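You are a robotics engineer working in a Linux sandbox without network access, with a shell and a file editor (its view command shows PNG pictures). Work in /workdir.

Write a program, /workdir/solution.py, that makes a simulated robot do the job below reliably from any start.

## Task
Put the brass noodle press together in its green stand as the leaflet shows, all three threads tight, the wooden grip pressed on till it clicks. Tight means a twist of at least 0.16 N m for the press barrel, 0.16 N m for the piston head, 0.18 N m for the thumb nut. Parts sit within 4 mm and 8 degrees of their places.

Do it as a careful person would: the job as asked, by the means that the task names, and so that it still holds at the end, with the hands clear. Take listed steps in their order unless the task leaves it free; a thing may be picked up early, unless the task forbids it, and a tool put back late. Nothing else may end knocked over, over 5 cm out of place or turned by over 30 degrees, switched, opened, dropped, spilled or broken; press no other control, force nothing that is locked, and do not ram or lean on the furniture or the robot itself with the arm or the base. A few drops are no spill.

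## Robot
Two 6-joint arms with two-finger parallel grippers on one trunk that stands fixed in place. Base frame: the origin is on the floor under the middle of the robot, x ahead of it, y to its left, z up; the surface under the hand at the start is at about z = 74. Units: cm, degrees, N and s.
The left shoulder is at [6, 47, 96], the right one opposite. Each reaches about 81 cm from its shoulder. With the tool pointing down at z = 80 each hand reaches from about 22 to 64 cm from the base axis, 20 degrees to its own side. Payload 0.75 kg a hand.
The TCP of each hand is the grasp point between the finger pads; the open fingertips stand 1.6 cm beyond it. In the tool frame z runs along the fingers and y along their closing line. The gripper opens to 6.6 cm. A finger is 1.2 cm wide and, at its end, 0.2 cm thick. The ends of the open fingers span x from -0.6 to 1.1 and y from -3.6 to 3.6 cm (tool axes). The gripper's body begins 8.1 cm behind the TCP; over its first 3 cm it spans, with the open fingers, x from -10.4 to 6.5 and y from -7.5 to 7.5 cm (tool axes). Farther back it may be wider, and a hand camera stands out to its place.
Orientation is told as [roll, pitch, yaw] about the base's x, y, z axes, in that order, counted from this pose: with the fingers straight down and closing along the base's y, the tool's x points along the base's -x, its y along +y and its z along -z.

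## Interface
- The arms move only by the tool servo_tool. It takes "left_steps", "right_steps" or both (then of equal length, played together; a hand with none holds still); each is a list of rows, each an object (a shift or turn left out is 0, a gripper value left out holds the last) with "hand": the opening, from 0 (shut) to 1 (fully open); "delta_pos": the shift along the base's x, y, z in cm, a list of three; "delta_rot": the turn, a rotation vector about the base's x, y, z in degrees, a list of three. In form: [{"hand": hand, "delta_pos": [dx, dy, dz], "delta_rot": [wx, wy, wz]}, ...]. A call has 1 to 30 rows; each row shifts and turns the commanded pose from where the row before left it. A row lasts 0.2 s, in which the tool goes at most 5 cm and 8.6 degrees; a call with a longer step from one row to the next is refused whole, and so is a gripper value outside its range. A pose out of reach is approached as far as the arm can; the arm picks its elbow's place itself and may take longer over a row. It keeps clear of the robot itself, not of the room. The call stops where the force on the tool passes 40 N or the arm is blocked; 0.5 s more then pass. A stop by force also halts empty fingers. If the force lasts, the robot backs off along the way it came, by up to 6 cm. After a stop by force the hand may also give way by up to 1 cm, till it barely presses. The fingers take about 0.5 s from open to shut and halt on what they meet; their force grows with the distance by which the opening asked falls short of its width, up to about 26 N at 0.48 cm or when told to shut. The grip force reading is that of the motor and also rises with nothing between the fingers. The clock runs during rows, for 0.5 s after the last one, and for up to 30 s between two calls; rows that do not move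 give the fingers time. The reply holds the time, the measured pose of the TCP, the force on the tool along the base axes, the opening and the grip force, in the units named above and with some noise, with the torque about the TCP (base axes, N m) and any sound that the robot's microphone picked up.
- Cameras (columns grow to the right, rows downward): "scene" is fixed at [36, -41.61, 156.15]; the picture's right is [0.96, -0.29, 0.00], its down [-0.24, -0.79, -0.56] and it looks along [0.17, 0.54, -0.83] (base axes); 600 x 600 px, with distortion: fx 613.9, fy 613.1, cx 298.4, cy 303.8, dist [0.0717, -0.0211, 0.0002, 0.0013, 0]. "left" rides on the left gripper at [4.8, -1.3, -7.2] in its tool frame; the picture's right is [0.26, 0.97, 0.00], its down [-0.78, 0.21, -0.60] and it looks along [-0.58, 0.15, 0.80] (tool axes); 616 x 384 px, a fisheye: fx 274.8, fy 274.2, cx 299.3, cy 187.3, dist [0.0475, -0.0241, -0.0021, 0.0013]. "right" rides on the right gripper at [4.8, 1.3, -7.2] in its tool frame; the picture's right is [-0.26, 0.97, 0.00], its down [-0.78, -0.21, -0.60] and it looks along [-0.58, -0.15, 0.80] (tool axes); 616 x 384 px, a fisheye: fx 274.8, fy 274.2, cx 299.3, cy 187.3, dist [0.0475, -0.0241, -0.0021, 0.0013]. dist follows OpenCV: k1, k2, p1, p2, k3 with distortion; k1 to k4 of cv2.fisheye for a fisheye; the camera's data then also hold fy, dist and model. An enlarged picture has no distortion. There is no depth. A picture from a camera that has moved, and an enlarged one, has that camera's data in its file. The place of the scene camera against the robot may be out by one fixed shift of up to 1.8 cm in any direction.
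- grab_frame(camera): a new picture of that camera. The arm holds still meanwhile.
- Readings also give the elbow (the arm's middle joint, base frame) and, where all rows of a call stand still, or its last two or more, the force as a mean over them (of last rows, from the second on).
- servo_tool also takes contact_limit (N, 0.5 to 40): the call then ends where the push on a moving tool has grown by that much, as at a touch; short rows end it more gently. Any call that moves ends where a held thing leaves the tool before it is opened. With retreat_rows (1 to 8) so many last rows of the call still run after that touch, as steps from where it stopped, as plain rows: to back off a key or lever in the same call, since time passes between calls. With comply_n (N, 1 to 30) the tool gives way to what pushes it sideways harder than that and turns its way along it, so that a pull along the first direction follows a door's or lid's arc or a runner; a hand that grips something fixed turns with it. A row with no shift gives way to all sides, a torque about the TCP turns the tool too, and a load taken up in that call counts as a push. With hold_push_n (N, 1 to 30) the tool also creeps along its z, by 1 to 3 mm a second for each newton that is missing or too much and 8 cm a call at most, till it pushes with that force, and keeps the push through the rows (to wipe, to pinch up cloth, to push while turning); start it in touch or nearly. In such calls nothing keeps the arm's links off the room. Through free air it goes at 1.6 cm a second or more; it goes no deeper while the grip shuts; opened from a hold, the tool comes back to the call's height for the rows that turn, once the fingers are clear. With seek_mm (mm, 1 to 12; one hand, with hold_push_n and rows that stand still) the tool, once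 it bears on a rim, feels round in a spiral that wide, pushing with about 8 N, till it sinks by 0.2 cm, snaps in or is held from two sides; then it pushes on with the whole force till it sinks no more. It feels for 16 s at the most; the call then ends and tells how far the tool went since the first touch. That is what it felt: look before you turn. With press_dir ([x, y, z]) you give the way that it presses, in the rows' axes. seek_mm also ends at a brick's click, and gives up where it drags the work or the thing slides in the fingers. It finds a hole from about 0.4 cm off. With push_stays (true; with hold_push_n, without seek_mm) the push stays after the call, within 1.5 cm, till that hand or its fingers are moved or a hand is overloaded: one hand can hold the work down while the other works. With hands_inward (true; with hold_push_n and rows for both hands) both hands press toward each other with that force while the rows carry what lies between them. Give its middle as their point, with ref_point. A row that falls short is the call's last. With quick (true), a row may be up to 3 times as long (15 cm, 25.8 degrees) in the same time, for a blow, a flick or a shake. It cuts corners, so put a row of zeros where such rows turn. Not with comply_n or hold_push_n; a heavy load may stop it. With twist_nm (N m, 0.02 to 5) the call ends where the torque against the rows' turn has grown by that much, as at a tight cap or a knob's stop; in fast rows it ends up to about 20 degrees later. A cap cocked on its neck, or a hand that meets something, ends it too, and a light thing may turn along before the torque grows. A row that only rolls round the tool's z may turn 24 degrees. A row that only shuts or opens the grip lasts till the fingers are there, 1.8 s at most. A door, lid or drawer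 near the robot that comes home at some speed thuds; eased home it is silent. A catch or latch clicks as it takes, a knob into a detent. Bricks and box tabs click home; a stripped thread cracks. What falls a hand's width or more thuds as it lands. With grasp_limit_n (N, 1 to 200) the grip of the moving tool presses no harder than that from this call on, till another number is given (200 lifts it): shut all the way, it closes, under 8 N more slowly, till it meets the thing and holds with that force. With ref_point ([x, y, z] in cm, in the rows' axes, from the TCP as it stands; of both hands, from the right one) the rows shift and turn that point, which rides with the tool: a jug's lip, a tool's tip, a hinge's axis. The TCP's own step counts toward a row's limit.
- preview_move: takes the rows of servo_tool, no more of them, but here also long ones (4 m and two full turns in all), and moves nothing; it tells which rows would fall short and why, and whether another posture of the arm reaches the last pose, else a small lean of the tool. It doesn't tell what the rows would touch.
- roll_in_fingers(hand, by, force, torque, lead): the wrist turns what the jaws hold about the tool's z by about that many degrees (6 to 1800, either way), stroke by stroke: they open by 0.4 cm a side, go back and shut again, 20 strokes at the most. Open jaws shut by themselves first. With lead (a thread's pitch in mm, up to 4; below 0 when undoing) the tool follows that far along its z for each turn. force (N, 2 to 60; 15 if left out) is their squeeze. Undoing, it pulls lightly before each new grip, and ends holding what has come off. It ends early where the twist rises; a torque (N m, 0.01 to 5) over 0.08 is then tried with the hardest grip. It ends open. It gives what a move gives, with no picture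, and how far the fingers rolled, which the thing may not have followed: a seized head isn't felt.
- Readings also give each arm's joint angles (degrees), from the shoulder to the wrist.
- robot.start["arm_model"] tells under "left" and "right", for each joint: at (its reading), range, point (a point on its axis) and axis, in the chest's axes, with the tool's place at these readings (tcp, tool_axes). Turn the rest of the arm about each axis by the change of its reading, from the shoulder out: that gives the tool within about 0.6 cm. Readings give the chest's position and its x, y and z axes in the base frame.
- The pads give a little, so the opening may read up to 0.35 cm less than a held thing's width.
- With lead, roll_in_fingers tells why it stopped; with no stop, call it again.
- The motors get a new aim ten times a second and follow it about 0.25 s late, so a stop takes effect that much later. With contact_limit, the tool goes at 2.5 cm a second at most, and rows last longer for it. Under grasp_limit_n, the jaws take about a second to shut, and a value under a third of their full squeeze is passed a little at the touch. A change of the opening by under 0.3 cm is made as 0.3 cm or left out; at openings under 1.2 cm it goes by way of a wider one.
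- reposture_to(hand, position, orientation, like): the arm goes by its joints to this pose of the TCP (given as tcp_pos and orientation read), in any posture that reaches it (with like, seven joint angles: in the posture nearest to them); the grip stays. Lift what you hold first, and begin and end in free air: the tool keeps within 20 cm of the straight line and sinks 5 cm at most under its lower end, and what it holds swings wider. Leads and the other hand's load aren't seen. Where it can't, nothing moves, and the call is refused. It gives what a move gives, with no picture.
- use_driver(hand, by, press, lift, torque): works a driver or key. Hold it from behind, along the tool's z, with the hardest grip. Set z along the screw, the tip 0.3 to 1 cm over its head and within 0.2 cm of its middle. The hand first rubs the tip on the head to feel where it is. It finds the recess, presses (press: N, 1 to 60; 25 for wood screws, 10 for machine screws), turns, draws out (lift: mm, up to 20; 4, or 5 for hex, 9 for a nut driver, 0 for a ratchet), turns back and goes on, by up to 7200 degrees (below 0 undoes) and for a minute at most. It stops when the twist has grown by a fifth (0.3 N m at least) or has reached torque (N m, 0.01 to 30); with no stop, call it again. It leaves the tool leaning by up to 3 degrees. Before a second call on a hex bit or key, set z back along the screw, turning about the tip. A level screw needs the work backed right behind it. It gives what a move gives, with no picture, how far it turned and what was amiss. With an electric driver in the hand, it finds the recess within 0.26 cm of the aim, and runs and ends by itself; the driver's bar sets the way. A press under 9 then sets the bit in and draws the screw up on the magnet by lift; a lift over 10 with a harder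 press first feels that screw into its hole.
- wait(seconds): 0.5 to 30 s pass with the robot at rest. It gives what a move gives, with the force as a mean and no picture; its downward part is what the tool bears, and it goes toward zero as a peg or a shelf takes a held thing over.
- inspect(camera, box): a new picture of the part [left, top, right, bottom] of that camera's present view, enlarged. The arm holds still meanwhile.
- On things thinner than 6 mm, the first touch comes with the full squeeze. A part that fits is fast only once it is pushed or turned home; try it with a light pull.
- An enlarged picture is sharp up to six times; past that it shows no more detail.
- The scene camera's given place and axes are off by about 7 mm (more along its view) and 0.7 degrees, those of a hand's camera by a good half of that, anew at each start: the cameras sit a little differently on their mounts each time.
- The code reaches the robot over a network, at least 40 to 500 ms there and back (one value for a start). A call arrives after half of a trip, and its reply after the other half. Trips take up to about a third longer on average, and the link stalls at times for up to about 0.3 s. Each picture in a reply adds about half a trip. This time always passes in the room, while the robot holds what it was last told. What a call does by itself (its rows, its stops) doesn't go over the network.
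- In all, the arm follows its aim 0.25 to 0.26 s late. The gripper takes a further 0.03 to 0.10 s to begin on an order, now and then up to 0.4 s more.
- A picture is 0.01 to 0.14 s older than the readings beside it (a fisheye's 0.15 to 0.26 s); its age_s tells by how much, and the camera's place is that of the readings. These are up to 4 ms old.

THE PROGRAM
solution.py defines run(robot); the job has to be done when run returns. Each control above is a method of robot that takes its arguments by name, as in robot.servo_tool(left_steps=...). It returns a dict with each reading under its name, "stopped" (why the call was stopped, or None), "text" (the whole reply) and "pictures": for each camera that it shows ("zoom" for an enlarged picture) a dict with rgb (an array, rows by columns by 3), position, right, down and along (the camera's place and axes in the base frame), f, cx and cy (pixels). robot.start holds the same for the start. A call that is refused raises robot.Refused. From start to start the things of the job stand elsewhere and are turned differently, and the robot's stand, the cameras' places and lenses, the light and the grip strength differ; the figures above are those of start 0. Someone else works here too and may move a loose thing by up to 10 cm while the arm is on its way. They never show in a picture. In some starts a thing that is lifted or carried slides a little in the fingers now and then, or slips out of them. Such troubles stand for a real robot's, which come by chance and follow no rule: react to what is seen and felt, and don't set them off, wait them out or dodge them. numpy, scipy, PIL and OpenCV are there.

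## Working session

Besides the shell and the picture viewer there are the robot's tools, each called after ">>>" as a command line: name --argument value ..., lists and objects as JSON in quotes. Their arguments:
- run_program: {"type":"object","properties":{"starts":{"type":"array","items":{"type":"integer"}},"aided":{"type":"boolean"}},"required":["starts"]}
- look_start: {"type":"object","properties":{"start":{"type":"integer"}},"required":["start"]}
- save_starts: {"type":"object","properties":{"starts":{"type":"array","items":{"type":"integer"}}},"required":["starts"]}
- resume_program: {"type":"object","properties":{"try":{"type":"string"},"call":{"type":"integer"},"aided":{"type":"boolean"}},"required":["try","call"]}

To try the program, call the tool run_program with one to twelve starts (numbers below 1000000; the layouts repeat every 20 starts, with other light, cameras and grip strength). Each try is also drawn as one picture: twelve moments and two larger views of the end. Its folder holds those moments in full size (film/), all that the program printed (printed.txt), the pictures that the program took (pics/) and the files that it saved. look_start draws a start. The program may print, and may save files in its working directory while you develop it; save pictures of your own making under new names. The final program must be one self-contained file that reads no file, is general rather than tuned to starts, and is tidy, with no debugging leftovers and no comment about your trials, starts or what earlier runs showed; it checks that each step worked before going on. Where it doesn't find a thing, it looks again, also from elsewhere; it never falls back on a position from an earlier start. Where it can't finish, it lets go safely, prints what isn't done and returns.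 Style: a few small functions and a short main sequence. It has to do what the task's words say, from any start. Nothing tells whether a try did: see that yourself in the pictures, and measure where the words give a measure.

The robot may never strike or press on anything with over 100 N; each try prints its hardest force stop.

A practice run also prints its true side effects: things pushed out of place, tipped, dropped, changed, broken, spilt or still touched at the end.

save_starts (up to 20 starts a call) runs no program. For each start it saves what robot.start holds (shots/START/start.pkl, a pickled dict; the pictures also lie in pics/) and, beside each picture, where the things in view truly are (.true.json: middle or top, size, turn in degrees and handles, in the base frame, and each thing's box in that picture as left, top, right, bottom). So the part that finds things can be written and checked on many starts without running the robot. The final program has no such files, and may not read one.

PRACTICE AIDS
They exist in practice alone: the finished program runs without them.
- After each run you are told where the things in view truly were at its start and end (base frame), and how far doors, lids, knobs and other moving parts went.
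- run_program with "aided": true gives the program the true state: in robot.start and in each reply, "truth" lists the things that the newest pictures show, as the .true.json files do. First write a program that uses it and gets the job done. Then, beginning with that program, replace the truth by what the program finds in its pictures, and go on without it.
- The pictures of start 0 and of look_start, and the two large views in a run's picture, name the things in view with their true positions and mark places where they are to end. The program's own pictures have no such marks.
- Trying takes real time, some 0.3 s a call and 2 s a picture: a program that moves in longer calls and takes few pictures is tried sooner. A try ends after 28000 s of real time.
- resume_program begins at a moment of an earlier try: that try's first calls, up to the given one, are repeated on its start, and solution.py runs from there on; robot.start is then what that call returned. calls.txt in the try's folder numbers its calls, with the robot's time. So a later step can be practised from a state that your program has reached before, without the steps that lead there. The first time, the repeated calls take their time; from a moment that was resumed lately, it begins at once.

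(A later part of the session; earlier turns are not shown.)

```bash
cd /workdir; ls; wc -l src/*.py; cat src/a_geo.py src/b_arm.py
```

```text
__pycache__
dev
mk.sh
pics
res.sh
runs
shots
solution.py
src
start0
tools
   68 src/a_geo.py
  168 src/b_arm.py
  149 src/c_shapes.py
  112 src/d_see.py
  285 src/e_bench.py
  437 src/f_job.py
 1219 total
"""Puts the noodle press together. Lengths are in cm, angles in degrees, poses are 4 x 4 matrices."""
from dataclasses import dataclass, replace
from itertools import product

import cv2
import numpy as np
from numpy.linalg import inv, norm, solve
from scipy.optimize import least_squares
from scipy.spatial import ConvexHull
from scipy.spatial.transform import Rotation

UP = np.array([0.0, 0.0, 1.0])
DOWNWARD = np.diag([-1.0, 1.0, -1.0])
TABLE = 74.0


class Trouble(Exception):
    """A step could not be done."""


# ---------------------------------------------------------------- poses

def pose(place=(0, 0, 0), turn=(0, 0, 0)):
    T = np.eye(4)
    T[:3, :3], T[:3, 3] = cv2.Rodrigues(np.radians(np.array(turn, float)))[0], place
    return T


def turn_of(T):
    return Rotation.from_matrix(T[:3, :3]).as_rotvec(degrees=True)


def gap(A, B):
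    """The shift and the turn, in the outer axes, that lead from pose A to pose B."""
    return np.r_[B[:3, 3] - A[:3, 3], turn_of(B @ inv(A))]


def moved(T, step):
    return pose(T[:3, 3] + step[:3], step[3:]) @ pose(-T[:3, 3]) @ T


def raised(T, dz):
    return pose(UP * dz) @ T


def apply(T, points):
    return np.asarray(points) @ T[:3, :3].T + T[:3, 3]


def unit(v):
    return v / np.maximum(norm(v, axis=-1, keepdims=True), 1e-9)


def wrap(angle, period=360):
    return (angle + period / 2) % period - period / 2


def bearing(v):
    return np.degrees(np.arctan2(v[1], v[0]))


def tilt_of(T):
    return np.degrees(np.arccos(np.clip(T[2, 2], -1, 1)))


def leaning(point, lean, heading, back=0.0):
    """A hand pose whose fingers lean from plumb towards heading, with the TCP short of point by back."""
    return pose(point, UP * heading) @ pose(turn=(0, 180 - lean, 0)) @ pose((0, 0, -back))


# ---------------------------------------------------------------- the arms

class Arm:
    """One arm, steered in true coordinates: joint offsets, sag and joint friction are allowed for."""

    JOINTS = [0, 1, 3, 4, 5, 6]
    PLAY = np.array([0.22, 0.8, 0.45, 0.1, 0.15, 0.22])  # how far friction lets a joint trail its aim
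    STRAIGHT = 12                                        # the reading of a straight elbow

    def __init__(self, robot, side):
        self.robot, self.side, self.sign = robot, side, 1 if side == "left" else -1
        model, chest = robot.start["arm_model"][side], np.array(robot.start["chest position"])
        self.rest = np.array(model["at"])[self.JOINTS]
        self.points = np.array(model["point"])[self.JOINTS] + chest
        self.axes = unit(np.array(model["axis"])[self.JOINTS])
        self.tool = pose(model["tcp"] + chest, turn_of(np.array(model["tool_axes"]).T))
        self.offset = np.zeros(6)                       # true joint angles minus their readings
        self.trim = np.zeros(6)                         # the sag that the arm's own weight does not explain
        self.take(robot.start)
        self.aim = self.q + self.sag(self.q)
        self.camera = Camera(robot, side, self)

    def __getitem__(self, reading):
        return np.array(self.reply[f"{self.side}_{reading}"])

    def take(self, reply):
        self.reply = reply
        T = pose(self["tcp_pos"])
        T[:3, :3] = Rotation.from_euler("xyz", self["orientation"], degrees=True).as_matrix() @ DOWNWARD
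        self.q = self.ik(T, self["joint angles"][self.JOINTS])

    @property
    def pose(self):
        return self.fk(self.q + self.offset)

    def fk(self, q, jacobian=False, along=0):
        T, axes, points = np.eye(4), [], []
        for axis, point, angle in zip(self.axes, self.points, q - self.rest):
            axes.append(T[:3, :3] @ axis)
            points.append(apply(T, point))
            turn = pose(point, axis * angle)
            turn[:3, 3] = apply(turn, -point)
            T = T @ turn
        T = T @ self.tool @ pose((0, 0, along))
        return (T, np.c_[np.radians(np.cross(axes, T[:3, 3] - points)), axes].T) if jacobian else T

    def ik(self, T, q):
        """The joint angles near q for pose T; if it is out of reach, they come with a straight elbow."""
        q = np.array(q, float)
        for _ in range(25):
            now, J = self.fk(q, True)
            miss = gap(now, T)
            if norm(miss) < 1e-3:
                return q
            step = solve(J.T @ J + 1e-4 * np.eye(6), J.T @ miss)
            q += step / max(1, np.abs(step).max() / 20)
            q[2] = max(q[2], self.STRAIGHT)
        return np.r_[q[:2], self.STRAIGHT, q[3:]]

    def sag(self, q):
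        """What the joints' aims have to add to readings q to bear the arm, friction aside."""
        wrist, tool = (self.fk(q, True, along)[1][2] for along in (-20, 0))
        return self.trim + (0, 2.44 * wrist[1] - 1.6 * wrist[2], 0.98 * wrist[2], 1.86 * tool[3], 1.08 * tool[4], 0)

    def reach(self, T, q):
        """The joint readings near q for a true pose, which is drawn in towards the shoulder if it lies too far out."""
        inward = unit(self.points[1] - T[:3, 3]) * (1, 1, 0)
        for pull in np.arange(0, 15, 0.5):
            found = self.ik(pose(inward * pull) @ T, q + self.offset) - self.offset
            if found[1] < 68 and found[2] > 30:
                return found
        raise Trouble(f"the {self.side} arm cannot reach {T[:3, 3].round()}")

    def facing(self, point):
        return bearing(point - self.points[1])

    def posture(self, T):
        """The joint angles for a pose, with the wrist bent the usual way."""
        q = self.ik(T, [self.facing(apply(T, (0, 0, -20))) * self.axes[0, 2], 30, 80, 0, 45, 0])
        return wrap(q if wrap(q[4]) > 0 else q * [1, 1, 1, 1, -1, 1] + [0, 0, 0, 180, 0, 180])

    def ease(self, T):
        """How many degrees a pose leaves to the nearest joint limit, a straight elbow or a straight wrist."""
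        q = self.posture(T)
        return min(67 - q[1], q[2] - 32, 125 - abs(q[3]), q[4] - 10, 120 - q[4], 165 - abs(q[5]))

    def send(self, aims, hand=None, **options):
        """Plays rows through the given joint aims and lets the arm come to rest; tells whether all of them ran."""
        poses, rows = [self.fk(q) for q in (self.aim, *aims, aims[-1], aims[-1])], []
        for step in map(gap, poses, poses[1:]):
            count = int(max(norm(step[:3]) / 4.8, norm(step[3:]) / 8.4)) + 1
            row = {"delta_pos": (step[:3] / count).tolist(), "delta_rot": (step[3:] / count).tolist()}
            rows += [row if hand is None else {**row, "hand": hand}] * count
        for first in range(0, len(rows), 30):
            self.take(self.robot.servo_tool(**{f"{self.side}_steps": rows[first:first + 30]}, **options))
            if self.reply["stopped"] or "out of reach" in self.reply["text"]:
                self.trim = np.zeros(6)
                self.aim = self.q + 0.8 * self.sag(self.q)
                return False
        self.aim = aims[-1]
        return True

    def move(self, *aims):
        if not self.send(aims):
            raise Trouble(f"the {self.side} arm was stopped: {self.reply['stopped'] or 'out of reach'}")

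    def course(self, path):
        """Joint aims that go through true poses, leading each joint by its sag and its friction."""
        q, aims, lead = self.q, [], self.aim - self.q - self.sag(self.q)
        for A, B in zip((self.pose, *path), path):
            way = gap(A, B)
            count = int(max(norm(way[:3]) / 2.5, norm(way[3:]) / 6.5)) + 1
            for i in range(count):
                step = self.reach(moved(A, way * (i + 1) / count), q) - q
                q, lead = q + step, np.clip(lead + 4 * step, -self.PLAY, self.PLAY)
                aims.append(q + self.sag(q) + lead)
        return aims

    def go(self, *path):
        """A move through free air, which also shows how far the joints sag."""
        self.move(*self.course(path))
        lead = self.aim - self.q - self.sag(self.q)
        self.trim += lead - np.clip(lead, -self.PLAY, self.PLAY)

    def shifted(self, shift):
        """The present aim after a shift without any turn of the hand."""
        aim = self.ik(pose(shift) @ self.fk(self.aim), self.aim)
        if aim[2] == self.STRAIGHT:
            raise Trouble(f"the {self.side} arm is at the end of its reach")
        return aim

    def miss(self, T, point):
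        """What is missing for a point that rides with the hand to be where pose T puts it."""
        return point - apply(self.pose @ inv(T), point)

    def settle(self, T, point, within):
        """Brings the hand to T. Each correction swings up and comes down anew, so that friction always acts alike."""
        if norm(gap(self.pose, T)[:3]) > 1 or norm(gap(self.pose, T)[3:]) > 1.5:
            self.go(raised(T, 1))
        for _ in range(7):
            miss = self.miss(T, point)
            if norm(miss[:2]) < within and abs(miss[2]) < 0.25:
                return
            goal, J, wrist = self.shifted(miss), self.fk(self.q, True)[1], self.fk(self.q, True, -20)[1][:3, :3]
            swings = (0.8, 0, 0), (0, -3, 2.5 * np.sign(solve(wrist, UP)[2]))
            aside, up = (solve(J, np.r_[wrist @ swing, 0, 0, 0]) for swing in swings)
            self.move(*[goal + (up + aside) * k for k in (0.5, 1, 1)],
                      *[goal + up * k for k in (0.8, 0.6, 0.4, 0.25, 0.12, 0.05, 0)])

    def lower(self, T, point):
        """Sinks straight down to T in short steps, or till something holds the hand up; returns what is left."""
        lost, start = 0.0, self.miss(T, point)
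        miss = start
        while miss[2] < -0.07 and lost < 0.5 + 1.5 * (miss[2] - start[2] < 0.3):
            steer = 0.5 * (norm(miss[:2]) > 0.08 and lost < 0.15)
            step = np.r_[miss[:2] * steer, np.clip(0.6 * miss[2], -0.7, -0.15)]
            self.move(self.shifted(step / 2), self.shifted(step))
            before, miss = miss[2], self.miss(T, point)
            lost = 0 if miss[2] - before > -0.6 * step[2] else lost + before - step[2] - miss[2]
        if lost > 0.3:
            self.move(self.shifted(UP * lost))
        return -miss[2]

    def grip(self, width):
        self.send([self.aim], hand=width / 6.6)
        return float(self["opening"])
```

```bash
cd /workdir; cat src/c_shapes.py src/d_see.py
```

```text
# ---------------------------------------------------------------- shapes

SPACING = 0.12


def line(a, b):
    """Points along a straight edge, each followed by the edge's direction."""
    count = int(norm(b - a) / SPACING + 0.5)
    return np.c_[a + np.outer((np.arange(count) + 0.5) / max(count, 1), b - a), np.tile(unit(b - a), (count, 1))]


class Lathe:
    """A turned body: an outline of (radius, height) pairs swept round an upright axis that stands at x."""

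    def __init__(self, *outline, x=0.0, slot=0.0):
        self.outline, self.foot, self.slot = np.array(outline, float), np.array([x, 0, 0]), slot
        self.sides = np.roll(self.outline, -1, 0) - self.outline

    def edges(self, eye):
        eye, found = eye - self.foot, []
        for (r, z), side, last in zip(self.outline, self.sides, np.roll(self.sides, 1, 0)):
            angles = np.linspace(0, 2 * np.pi, int(2 * np.pi * r / SPACING), endpoint=False)
            out = np.c_[np.cos(angles), np.sin(angles), 0 * angles]
            before, after = (dz * (out @ eye - r) > dr * (eye[2] - z) for dr, dz in (last, side))
            shows = (before != after) | (before & (unit(side) @ unit(last) < 0.5))
            found.append(np.c_[r * out + z * UP, -out[:, 1], out[:, 0], out[:, 2]][shows])
            cosine = (r + side[0] / side[1] * (eye[2] - z)) / norm(eye[:2]) if side[1] > 0 else 1
            for sign in (1, -1) if abs(cosine) < 1 else ():
                angle = np.arctan2(eye[1], eye[0]) + sign * np.arccos(cosine)
                plane = np.array([[np.cos(angle), np.sin(angle), 0], UP])
                found.append(line((r, z) @ plane, ((r, z) + side) @ plane))
        found = np.vstack(found)
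        return found[np.abs(found[:, 1]) >= self.slot] + np.r_[self.foot, 0, 0, 0]

    def hides(self, eye, points):
        (x, y, z), (dx, dy, dz) = (points - self.foot).T, unit(eye - points).T
        (radius, base), (widening, rise) = self.outline.T[..., None], self.sides.T[..., None]
        rise = np.where(rise == 0, 1e-4, rise)
        r, dr = radius + widening / rise * (z - base), widening / rise * dz
        a, b, c = dx * dx + dy * dy - dr * dr, x * dx + y * dy - r * dr, x * x + y * y - r * r
        with np.errstate(all="ignore"):
            hits = (np.sqrt(b * b - a * c) * [[[1]], [[-1]]] - b) / a
            return ((hits > 0.05) & (np.abs((z + hits * dz - base) / rise - 0.5) <= 0.5)).any((0, 1))


class Block:
    """A convex body round the given corners, grown by a rounded skin. Edges under shade are lost in its shadow."""

    def __init__(self, corners, skin=0.0, shade=-np.inf):
        self.hull, self.skin, self.shade = ConvexHull(list(corners)), skin, shade

    def edges(self, eye):
        hull, found = self.hull, [np.zeros((0, 6))]
        facing = hull.equations @ np.r_[eye, 1] > 0
        for face, corner in zip(*np.nonzero(facing[:, None] & ~facing[hull.neighbors])):
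            a, b = hull.points[np.delete(hull.simplices[face], corner)]
            out = unit(np.cross(b - a, eye - a))
            out *= self.skin * np.sign(out @ (a - hull.points.mean(0)))
            found.append(line(a + out, b + out))
        found = np.vstack(found)
        return found[found[:, 2] > self.shade]

    def hides(self, eye, points):
        normals, offsets = self.hull.equations[:, :3], self.hull.equations[:, 3] - 0.6 * self.skin
        slope = unit(eye - points) @ normals.T + 1e-9
        crossing = -(points @ normals.T + offsets) / slope
        return np.where(slope > 0, crossing, np.inf).min(1) > np.where(slope < 0, crossing, 0).max(1)

    def distance(self, points):
        return (points @ self.hull.equations[:, :3].T + self.hull.equations[:, 3]).max(1) - self.skin


def bar(xs, ys, zs, skin=0.0, shade=-np.inf):
    return Block(product(*[(low + skin, high - skin) for low, high in (xs, ys, zs)]), skin, shade)


def gripper(opening):
    """The fingers, the rail behind them, the camera and the housing opposite it, in the tool's axes."""
    sections = [((-0.45, 0.65), (0, 0.2), 1.6), ((-2.4, 2.1), (0.5, 2.4), -3.5), ((-3, 3), (0.7, 2.9), -6)]
    fingers = [Block(((x, side * (opening / 2 + y), z) for xs, ys, z in sections for x, y in product(xs, ys)), 0.1)
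               for side in (1, -1)]
    return fingers + [bar((-2.9, 2.9), (-7.5, 7.5), (-20, -6.8)), bar((3, 6.6), (-2.6, 2.6), (-8.8, -6.4), 1),
                      bar((-10.4, 0), (-3, 3), (-14, -8.1))]


SHAPES = {
    "stand": [Lathe((3.08, 1.4), (3.69, 1.4), (3.69, 2.11), (3.08, 2.11), slot=0.8),
              bar((-6.98, 6.98), (-5.48, 5.48), (0.18, 1.4), 0.38, 0.7)],
    "barrel": [Lathe((2.36, 0), (2.48, 0), (2.48, 8.47), (2.36, 8.47))],
    "head": [Lathe((0, 0), (2.05, 0), (2.05, 0.61), (0.6, 0.61), (0.6, 1.62), (2.89, 1.62), (2.89, 2.84), (1.09, 2.99),
                   (0.95, 4.2), (0.6, 4.2), (0.6, 9.38), (1.2, 9.8), (1.2, 10.1), (0.5, 10.1), (0.5, 11.33),
                   (0.3, 11.63), (0.3, 12.73), (0.19, 12.9), (0, 12.9))],
    "ring": [Lathe((2, 0), (2.88, 0), (2.88, 1.5), (2.62, 1.5), (2.62, 0.23), (2, 0.23)),
             bar((2.7, 3.97), (-0.43, 0.43), (0, 1.2), 0.08), bar((-3.97, -2.7), (-0.43, 0.43), (0, 1.2), 0.08)],
    "disc": [Lathe((0, 0), (2.4, 0), (2.4, 0.21), (0, 0.21))],
    "crank": [Lathe((0.53, 0), (1.13, 0), (1.13, 1.5), (0.53, 1.5)),
              bar((0.8, 6), (-0.6, 0.6), (0, 0.8), 0.1), bar((-6, -0.8), (-0.6, 0.6), (0, 0.8), 0.1),
              Lathe((0, 0.8), (0.4, 0.8), (0.4, 3.37), (0.28, 3.7), (0, 3.7), x=5.2),
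              Lathe((0, 0.8), (0.58, 0.8), (0.77, 1.07), (0.8, 1.46), (0.5, 1.92), (0, 2), x=-5.2)],
    "grip": [Lathe((0.45, 0), (1.02, 0), (1.056, 2.99), (1.244, 3.58), (1.05, 4.19), (0, 4.4), (0, 3), (0.45, 3))],
    "nut": [Lathe((0.35, 0), (1.275, 0), (1.275, 1.2), (0.89, 1.6), (0.29, 1.77), (0, 1.78), (0, 1.3), (0.35, 1.3))],
    "washer": [Lathe((0.353, 0), (1.082, 0), (1.082, 0.3), (0.353, 0.3))],
    "block": [bar((-1.7, 1.7), (-0.4, 0.4), (0, 0.8), 0.05)],
    "pedestal": [Lathe((0, 0), (1.35, 0), (1.35, 1), (0, 1))],
}
TILTS = {"ring": (15,), "disc": (14,), "barrel": (90,), "head": (103,), "crank": (90, -90), "washer": (35,),
         "nut": (90, 162), "grip": (87,)}  # how a part may lie after a fall


class Thing:
    """A shape at a pose that is known to within doubt, a covariance of shifts and turns in its own axes."""

    def __init__(self, name, T, *spread):
        self.name, self.solids, self.hand = name, SHAPES[name], None
        self.pose, self.doubt = T, np.zeros((6, 6))
        self.loosen(*spread)

    @property
    def pose(self):
        return self.hand.pose @ self.local if self.hand else self.local

    @pose.setter
    def pose(self, T):
        self.local = inv(self.hand.pose) @ T if self.hand else T

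    @property
    def spread(self):
        return np.sqrt(self.doubt.diagonal()[:3].max())

    @property
    def middle(self):
        points = self.outline()
        return (points.min(0) + points.max(0)) / 2

    def ride(self, hand):
        self.origin = self.pose
        self.hand, self.pose = hand, self.origin

    def loosen(self, across=0.0, up=0.0, tilt=0.0, yaw=0.01):
        axes = np.kron(np.eye(2), self.pose[:3, :3])
        self.doubt = self.doubt + axes.T * np.square([across, across, up, tilt, tilt, yaw]) @ axes

    def outline(self, first=0):
        """Points all round the thing's solids from the given one on, in the base frame."""
        eyes = np.array([(90, 40, 70), (-90, -40, 70), (-40, 90, 70), (0.1, 0, 90)])
        edges = [solid.edges(eye)[::3] for solid in self.solids[first:] for eye in eyes]
        return apply(self.pose, np.vstack([np.zeros((0, 6)), *edges])[:, :3])


# ---------------------------------------------------------------- seeing

def camera_pose(picture):
    return pose(picture["position"], turn_of(np.array([picture[axis] for axis in ("right", "down", "along")]).T))


def sample(image, pixels):
    pixels = np.float32(pixels)
    return cv2.remap(image, pixels[..., 0], pixels[..., 1], cv2.INTER_LINEAR)


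class View:
    """An enlarged picture with its camera's true pose. Screens are (solid, pose) pairs that may hide things."""

    def __init__(self, picture, T, screens=()):
        self.pose, self.screens = T, list(screens)
        self.focal, self.centre = picture["f"], np.array([picture["cx"], picture["cy"]])
        self.image = cv2.GaussianBlur(np.float32(picture["rgb"]), (0, 0), 0.9)

    def pixels(self, points):
        seen = apply(inv(self.pose), points)
        return seen[..., :2] / np.maximum(seen[..., 2:], 0.1) * self.focal + self.centre

    def scale(self, T):
        """Pixels per cm at a pose."""
        return self.focal / max(apply(inv(self.pose), T[:3, 3])[2], 1)

    def inside(self, pixels, margin=3):
        return ((pixels > margin) & (pixels < np.array(self.image.shape[1::-1]) - margin - 1)).all(-1)

    def edges(self, solids, T, screens=()):
        """The edge points of solids at pose T that nothing hides, in their own axes, and their normals in the picture."""
        eye = self.pose[:3, 3]
        found = np.vstack([solid.edges(apply(inv(T), eye)) for solid in solids])
        for solid, S in [(solid, T) for solid in solids] + list(screens):
            found = found[~solid.hides(apply(inv(S), eye), apply(inv(S) @ T, found[:, :3]))]
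        along = self.pixels(apply(T, found[:, :3] + 0.01 * found[:, 3:])) - self.pixels(apply(T, found[:, :3]))
        return found[:, :3], unit(along[:, ::-1] * [1, -1])

    def grain(self, T, size=0.06):
        """For each pixel, how clearly an edge runs through it, as a vector at twice its angle; for things near T."""
        blur = max(1.2, size * self.scale(T))
        image = cv2.GaussianBlur(np.log(self.image + 25), (0, 0), blur)
        gx, gy = (cv2.Sobel(image, -1, *order) * blur / 8 for order in ((1, 0), (0, 1)))
        return np.dstack([(gx * gx - gy * gy).sum(2), (2 * gx * gy).sum(2)]) / ((gx * gx + gy * gy).sum(2) + 0.04 ** 2)[..., None]

    def agreement(self, grain, points, normals):
        """How well edge points (..., n, 3) agree with the picture: 1 at best, about 0 by chance."""
        wanted = np.c_[normals[:, 0] ** 2 - normals[:, 1] ** 2, 2 * normals.prod(1)]
        found = sample(grain, self.pixels(points).reshape(-1, len(normals), 2))
        return found.reshape(len(found), -1) @ wanted.ravel() / (len(normals) + 3)

    def agrees(self, grain, solids, T):
        points, normals = self.edges(solids, T, self.screens)
        return self.agreement(grain, apply(T, points), normals)[0] if len(points) else 0.0

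    def crossings(self, pixels, normals, reach):
        """Offsets and strengths of the picture's edges along the normals through the given pixels."""
        steps = np.arange(-reach - 2, reach + 3)
        rays = pixels[:, None] + steps[:, None] * normals[:, None]
        profile = np.mean([sample(self.image, rays + side * normals[:, None, ::-1] * [1, -1]) for side in (-2, 0, 2)], 0)
        slope = norm(profile[:, 2:] - profile[:, :-2], axis=2)
        left, middle, right = slope[:, :-2], slope[:, 1:-1], slope[:, 2:]
        peak = (middle > left) & (middle >= right) & self.inside(rays[:, 2:-2])
        contrast = (middle / (norm(profile[:, 2:-2], axis=2) + 40)) ** 2
        offsets = steps[2:-2] + peak * (left - right) / np.minimum(2 * (left + right) - 4 * middle, -1e-6)
        return offsets, peak * contrast / (contrast + 0.08 ** 2)


def search(view, grain, thing, solids):
    """The likely shift of a thing that brings its solids into best agreement with the picture: (agreement, pose)."""
    T = thing.pose
    points, normals = view.edges(solids, T, view.screens)
    if len(points) < 20:
        return 0.0, T
    every = len(points) // 100 + 1
    doubt = T[:3, :3] @ thing.doubt[:3, :3] @ T[:3, :3].T
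    sideways = np.linalg.svd([T[:3, 3] - view.pose[:3, 3]])[2][1:]
    spread = sideways @ doubt @ sideways.T
    reach = 3 * np.sqrt(np.diag(spread))
    step = max(2 / view.scale(T), 0.04, reach.max() / 35)
    grid = np.array(list(product(*[step * np.arange(-n, n + 1) for n in (reach // step)])))
    odds = (grid @ inv(spread) * grid).sum(1)
    shifts = grid[odds < 9] @ inv(spread) @ sideways @ doubt
    scores = view.agreement(grain, apply(T, points[::every]) + shifts[:, None], normals[::every])
    best = np.argmax(scores - 0.004 * odds[odds < 9])
    return scores[best], pose(shifts[best]) @ T


def refine(view, thing, T):
    """Draws a thing from pose T onto the picture's edges, weighed against what was known: (pose, doubt, match)."""
    scale, prior = view.scale(T), inv(thing.doubt)
    finest = np.hypot(0.9, 0.012 * scale)
    nudges = [pose(step[:3], step[3:]) for step in np.eye(6) * 1e-3]
    for blur in np.geomspace(2 * finest + (0.06 + 0.2 * thing.spread) * scale, finest, 8):
        points, normals = view.edges(thing.solids, T, view.screens)
        pixels = view.pixels(apply(T, points))
        points, normals, pixels = (a[view.inside(pixels)] for a in (points, normals, pixels))
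        if len(points) < 20:
            return T, thing.doubt, 0.0
        J = np.array([((view.pixels(apply(T @ N, points)) - pixels) * normals).sum(1) for N in nudges]).T * 1e3
        offsets, strengths = view.crossings(pixels, normals, int(3 * blur + 1))
        known, step = gap(np.eye(4), inv(T) @ thing.pose), np.zeros(6)
        for _ in range(5):
            shares = strengths * np.exp(-0.5 * ((offsets - (J @ step)[:, None]) / blur) ** 2)
            weights = 0.25 / blur ** 2 / (shares.sum(1) + 0.15)
            information = prior + J.T * weights * shares.sum(1) @ J
            step = solve(information, prior @ known + J.T * weights @ (shares * offsets).sum(1))
        T = T @ pose(step[:3], step[3:])
    return T, inv(information), shares.max(1).sum() / (len(points) + 10)
```

```bash
cd /workdir; cat src/e_bench.py
```

```text
class Camera:
    """A camera, fixed or on an arm, with its true mount as far as that is known."""

    def __init__(self, robot, name, arm=None):
        self.robot, self.name, self.arm, self.lens = robot, name, arm, robot.start["pictures"][name]
        self.given = (inv(arm.pose) if arm else np.eye(4)) @ camera_pose(self.lens)
        self.mount = self.given

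    @property
    def pose(self):
        return self.arm.pose @ self.mount if self.arm else self.mount

    def box(self, points, margin):
        """A square part of the picture that shows the points with a margin in cm, as far as they are in view."""
        seen, size = apply(inv(self.pose), points), np.array(self.lens["rgb"].shape[1::-1])
        angles = np.arctan2(norm(seen[:, :2], axis=1), seen[:, 2])[:, None]
        radii = angles if self.lens["model"] == "fisheye" else np.tan(np.minimum(angles, 1.4))
        pixels = unit(seen[:, :2]) * radii * self.lens["f"] * (1 + 0.05 * angles ** 2) + (self.lens["cx"], self.lens["cy"])
        margin = margin * self.lens["f"] / norm(seen.mean(0))
        low, high = np.clip(pixels.min(0) - margin, 0, size), np.clip(pixels.max(0) + margin, 0, size)
        half = np.clip((high - low).max(), 80, size.min()) / 2
        middle = np.clip((low + high) / 2, half, size - half)
        return np.round([*(middle - half), *(middle + half)]).astype(int).tolist()

    def view(self, box):
        picture = self.robot.inspect(camera=self.name, box=box)["pictures"]["zoom"]
        if not self.arm:
            return View(picture, self.pose)
        self.arm.q = self.arm.ik(camera_pose(picture) @ inv(self.given), self.arm.q)
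        return View(picture, self.pose, [(finger, self.arm.pose) for finger in gripper(self.arm["opening"])[:2]])


# ---------------------------------------------------------------- finding things

class Bench:
    """The two arms, the fixed camera and all that is known of the things."""

    def __init__(self, robot):
        self.arms, self.scene = [Arm(robot, "left"), Arm(robot, "right")], Camera(robot, "scene")
        self.things, self.homes, self.lost, self.spots = {}, {}, set(), None

    def __getitem__(self, name):
        return self.things[name]

    def others(self, name):
        return [thing for thing in self.things.values() if thing.name != name]

    def screens(self, name):
        return [(solid, other.pose) for other in self.others(name) for solid in other.solids]

    def on_board(self, places):
        return places * (1, 1, 0) + UP * self["stand"].pose[2, 3]

    def ceiling(self):
        """The height of the tallest thing that stands on the bench, or may stand there."""
        tops = [thing.outline()[:, 2].max() for thing in self.things.values() if not thing.hand]
        return max([*tops, TABLE + 14])

    def look(self, camera, name, *slack):
        """Looks for a thing where it is thought to be, with some slack, then with more; tells whether it is there."""
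        thing, fits = self[name], []
        for share in (1, 2.5):
            thing.loosen(*np.multiply(slack, share))
            view = camera.view(camera.box(thing.outline(), 0.6 + 3 * thing.spread))
            view.screens += self.screens(name)
            _, T = search(view, view.grain(thing.pose, 0.04 + 0.12 * thing.spread), thing, thing.solids)
            T, doubt, match = refine(view, thing, T)
            fits.append((match / share ** 0.1, T, doubt))
            if match > 0.36:
                break
        match, T, doubt = max(fits, key=lambda fit: fit[0])
        if match > 0.25:
            thing.pose, thing.doubt = T, doubt
        return match > 0.25


def best_turn(view, grain, solids, T):
    turns = [T @ pose(turn=UP * yaw) for yaw in range(0, 360 if len(solids) > 1 else 1, 3)]
    return max(turns, key=lambda S: view.agrees(grain, solids, S))


def stances(name, tilt, step=None):
    """The poses, at all turns, of a shape that rests on the origin at a tilt."""
    tipped = Thing(name, pose(turn=(tilt, 0, 0)))
    points = tipped.outline()
    T = pose(-np.r_[tipped.middle[:2], points[:, 2].min()]) @ tipped.pose
    return [pose(turn=UP * yaw) @ T for yaw in np.arange(0, 360, step or 60 / np.ptp(points, axis=0).max())]


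def matches(name, sights, tilt):
    """The best fits for a shape at a tilt, among sights of (view, its grain, places in it): (agreement, thing)."""
    solids, poses = (SHAPES[name], stances(name, tilt)) if tilt else (SHAPES[name][:1], [np.eye(4)])
    guesses = [(*search(view, grain, Thing(name, pose(spot) @ T, 1.5, 0.1, 0.1), solids), view, grain)
               for view, grain, spots in sights for spot, T in product(spots, poses)]
    for _, T, view, grain in sorted(guesses, key=lambda guess: -guess[0])[:8]:
        if tilt:
            thing = Thing(name, T, 0.5, 0.4, 4, 5)
        else:
            thing = Thing(name, best_turn(view, grain, SHAPES[name], T), 1, 0.6, 0.2, 3)
        thing.pose, thing.doubt, _ = refine(view, thing, thing.pose)
        yield view.agrees(grain, thing.solids, thing.pose), thing


def find(name, sights, tilts=()):
    """The best fit for a shape, upright or at one of the tilts; None if none is good."""
    agreement, thing = max((fit for tilt in (0, *tilts) for fit in matches(name, sights, tilt)), key=lambda fit: fit[0])
    return thing if agreement > 0.45 else None


def overhead(camera):
    """The table as seen by a camera, redrawn from above at 1 cm a pixel: (places, shares of red, green and blue)."""
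    places = np.dstack(np.meshgrid(np.arange(20.0, 85), np.arange(-60.0, 61), TABLE + 1.5))
    view = camera.view(camera.box(places.reshape(-1, 3), 0))
    colours = sample(view.image, view.pixels(places))
    return places, colours / (colours.sum(2, keepdims=True) + 10)


def largest_patch(mask):
    mask = cv2.morphologyEx(np.uint8(mask), cv2.MORPH_OPEN, np.ones((4, 4)))
    count, labels = cv2.connectedComponents(mask)
    return (labels == max(range(1, count), key=lambda label: (labels == label).sum(), default=-1))


def find_stand(bench, camera):
    """Finds the green stand, and the places on and round the wooden board where the parts may be."""
    places, shares = overhead(camera)
    red, green, blue = np.moveaxis(shares, 2, 0)
    felt, wood = largest_patch(green - red > 0.05), largest_patch(red - blue > 0.13)
    if not felt.any() or not wood.any():
        return False
    middle = places[felt].mean(0) - UP
    view = camera.view(camera.box(middle + np.vstack([np.eye(3), -np.eye(3)]), 13))
    stand = find("stand", [(view, view.grain(pose(middle)), [middle])])
    if stand:
        stand.pose = stand.pose @ pose(turn=UP * 180 * (stand.pose[1, 0] > 0))
        board = cv2.fillConvexPoly(np.zeros(wood.shape), cv2.convexHull(cv2.findNonZero(np.uint8(wood))), 1)
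        bench.things["stand"], bench.spots = stand, places[::6, ::6][cv2.dilate(board, np.ones((9, 9)))[::6, ::6] > 0]
    return bool(stand)


def lookout(bench, arm, point, lean=10, swing=0, rise=0):
    """An easy hand pose, clear above all things and leaning at least so far, from which the camera sees point."""
    for lean in range(lean, 50, 4):
        T = leaning(point, lean, arm.facing(point) + swing) @ pose(-arm.camera.given[:3, 3])
        ray = T[:3, :3] @ (-0.22, 0, 1)
        T = pose(ray * (bench.ceiling() + 4 + rise - T[2, 3]) / ray[2]) @ T
        if arm.ease(T) > 18:
            break
    return T


def travel(bench, arm, T):
    """Takes a hand to pose T at a height at which it and its load clear all things, with an even turn of the wrist."""
    start, hanging = arm.pose, 2
    for S, load in product((start, T), [thing for thing in bench.things.values() if thing.hand is arm]):
        hanging = max(hanging, S[2, 3] - apply(S @ inv(start), load.outline())[:, 2].min())
    ends = [np.maximum(S[:3, 3], (-np.inf, -np.inf, bench.ceiling() + 1.5 + hanging)) for S in (start, T)]
    postures = np.linspace(arm.q + arm.offset, arm.posture(T), 7)
    turns = [*map(arm.fk, postures[:-1]), T]
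    arm.go(*[pose(place, turn_of(S)) for place, S in zip(np.linspace(*ends, 7), turns)], T)


def park(bench, arm):
    T = leaning((25, 32 * arm.sign, 97), 5, -40 * arm.sign)
    if norm(gap(arm.pose, T)[:3]) > 4:
        travel(bench, arm, T)


def take_turn(bench, arm):
    park(bench, bench.arms[arm is bench.arms[0]])
    return arm


def overlook(bench, point, rise=0):
    """Brings the nearer hand to where it looks down on point as steeply as it can; returns that arm."""
    arm = take_turn(bench, min(bench.arms, key=lambda arm: norm(point - arm.points[1])))
    travel(bench, arm, lookout(bench, arm, point, rise=rise))
    return arm


def sight(bench, camera, spots, margin=6):
    """A picture of places on the board: (view, its grain, the places)."""
    spots = bench.on_board(spots)
    view = camera.view(camera.box(np.vstack([spots, spots + 8 * UP]), margin))
    return view, view.grain(pose(spots.mean(0))), spots


def sights(bench, by_hand):
    """Pictures of the whole board, piece by piece, from the fixed camera or from the hands."""
    for strip in np.array_split(bench.spots[np.argsort(bench.spots[:, 1])], 4):
        for spots in np.array_split(strip[np.argsort(strip[:, 0])], 2):
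            yield sight(bench, overlook(bench, spots.mean(0), 6).camera if by_hand else bench.scene, spots)


def blank(bench, name, seen):
    """Wipes the other known things off the pictures' grain, so that they are not taken for the named part."""
    for (view, grain, _), thing in product(seen, bench.others(name)):
        for solid in thing.solids * (thing.name != PARTS[name].support):
            edges = solid.edges(apply(inv(thing.pose), view.pose[:3, 3]))[:, :3]
            hull = cv2.convexHull(np.int32(view.pixels(apply(thing.pose, edges))))
            cv2.drawContours(grain, [hull], 0, (0, 0), cv2.FILLED)
            cv2.drawContours(grain, [hull], 0, (0, 0), int(0.3 * view.scale(thing.pose)) + 1)


def survey(bench, names, by_hand=False):
    """Looks over the whole board for the named parts, the plainest first. The hands also see fallen ones."""
    for arm in () if by_hand else bench.arms:
        park(bench, arm)
    seen = list(sights(bench, by_hand))
    for name in [name for name in SHAPES if name in names]:
        blank(bench, name, seen)
        if thing := find(name, seen, TILTS[name] * by_hand):
            bench.things[name] = thing


def search_round(bench, name):
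    """Seeks a part, however it lies, round where it was last. A second look from the side picks among the fits."""
    last = bench[name]
    near = bench.spots[norm(bench.spots - bench.on_board(last.middle), axis=1) < 13]
    seen = [sight(bench, overlook(bench, last.middle, 6).camera, np.vstack([near, last.middle]), 3)]
    view, grain, _ = seen[0]
    last.loosen(0.4, 0.4, 5, 5)
    last.pose, last.doubt, _ = refine(view, last, search(view, grain, last, last.solids)[1])
    blank(bench, name, seen)
    fits = [fit for tilt in (0, *TILTS[name]) for fit in matches(name, seen, tilt)]
    fits.append((view.agrees(grain, last.solids, last.pose), last))
    place = max(fits, key=lambda fit: fit[0])[1].middle
    arm = overlook(bench, place)
    travel(bench, arm, lookout(bench, arm, place, 34, 45 * arm.sign))
    view = arm.camera.view(arm.camera.box(place + np.vstack([np.eye(3), -np.eye(3)]), 2 + np.ptp(last.outline(), axis=0).max() / 2))
    view.screens += bench.screens(name)
    grain, best = view.grain(pose(place)), 0.9
    for agreement, thing in fits:
        thing.loosen(0.15, 0.15, 1, 1)
        thing.pose, thing.doubt, _ = refine(view, thing, search(view, grain, thing, thing.solids)[1])
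        agreement += view.agrees(grain, thing.solids, thing.pose) + 0.06 * (tilt_of(thing.pose) < 5)
        if agreement > best:
            best, bench.things[name] = agreement, thing
    return best > 0.9


def seek_stand(bench):
    """Looks for the stand with the fixed camera, then from above with each hand."""
    for arm in bench.arms:
        park(bench, arm)
    if find_stand(bench, bench.scene):
        return
    for arm in bench.arms:
        if find_stand(bench, overlook(bench, np.array([50, 8 * arm.sign, TABLE]), 20).camera):
            return
    raise Trouble("the stand is not to be seen")


# ---------------------------------------------------------------- calibration

def calibrate(bench):
    """Finds the arms' joint offsets, the cameras' mounts and the stand's pose from views of the stand."""
    stand, shots, x = bench["stand"], [], np.zeros(28)
    rough = pose(stand.pose[:3, 3], UP * bearing(stand.pose[:, 0]))
    likely = np.r_[np.tile(np.repeat([2.5, 0.4, 0.4], [6, 3, 3]), 2), 1.2, 1.2, 1, 1.5]

    def misfit(x):
        for arm, own in zip(bench.arms, x[:24].reshape(2, 12)):
            arm.offset, arm.camera.mount = own[:6], pose(own[6:9], own[9:]) @ arm.camera.given
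        stand.pose = rough @ pose(x[24:27], UP * x[27])
        errors = [gap(arm.fk(q + arm.offset) @ arm.camera.mount @ seen, stand.pose) for arm, q, seen in shots]
        errors = errors / np.repeat([0.04, 0.15], 3)
        trust = (1 + (errors ** 2).mean(1, keepdims=True)) ** -0.25
        return np.r_[np.ravel(errors * trust), x / likely]

    for arm in bench.arms:
        slack, count = (1.5, 1.5, 3, 3), len(shots)
        take_turn(bench, arm)
        for lean, swing, rise in [(18, 0, 12), (18, 0, 0), (22, 45, 0), (42, 50, 0), (40, 0, 10), (42, -50, 0), (22, -45, 0)]:
            travel(bench, arm, lookout(bench, arm, stand.pose[:3, 3], lean, swing, rise))
            if bench.look(arm.camera, "stand", *slack):
                shots.append((arm, arm.q, inv(arm.camera.pose) @ stand.pose))
                x = least_squares(misfit, x, x_scale=likely, ftol=1e-2, method="lm").x
                misfit(x)
                slack = (0.8, 0.8, 2, 2)
        if len(shots) < count + 5:
            raise Trouble(f"the {arm.side} camera does not see the stand")
    bench.scene.mount = pose(stand.pose[:3, 3] - rough[:3, 3]) @ bench.scene.mount
```

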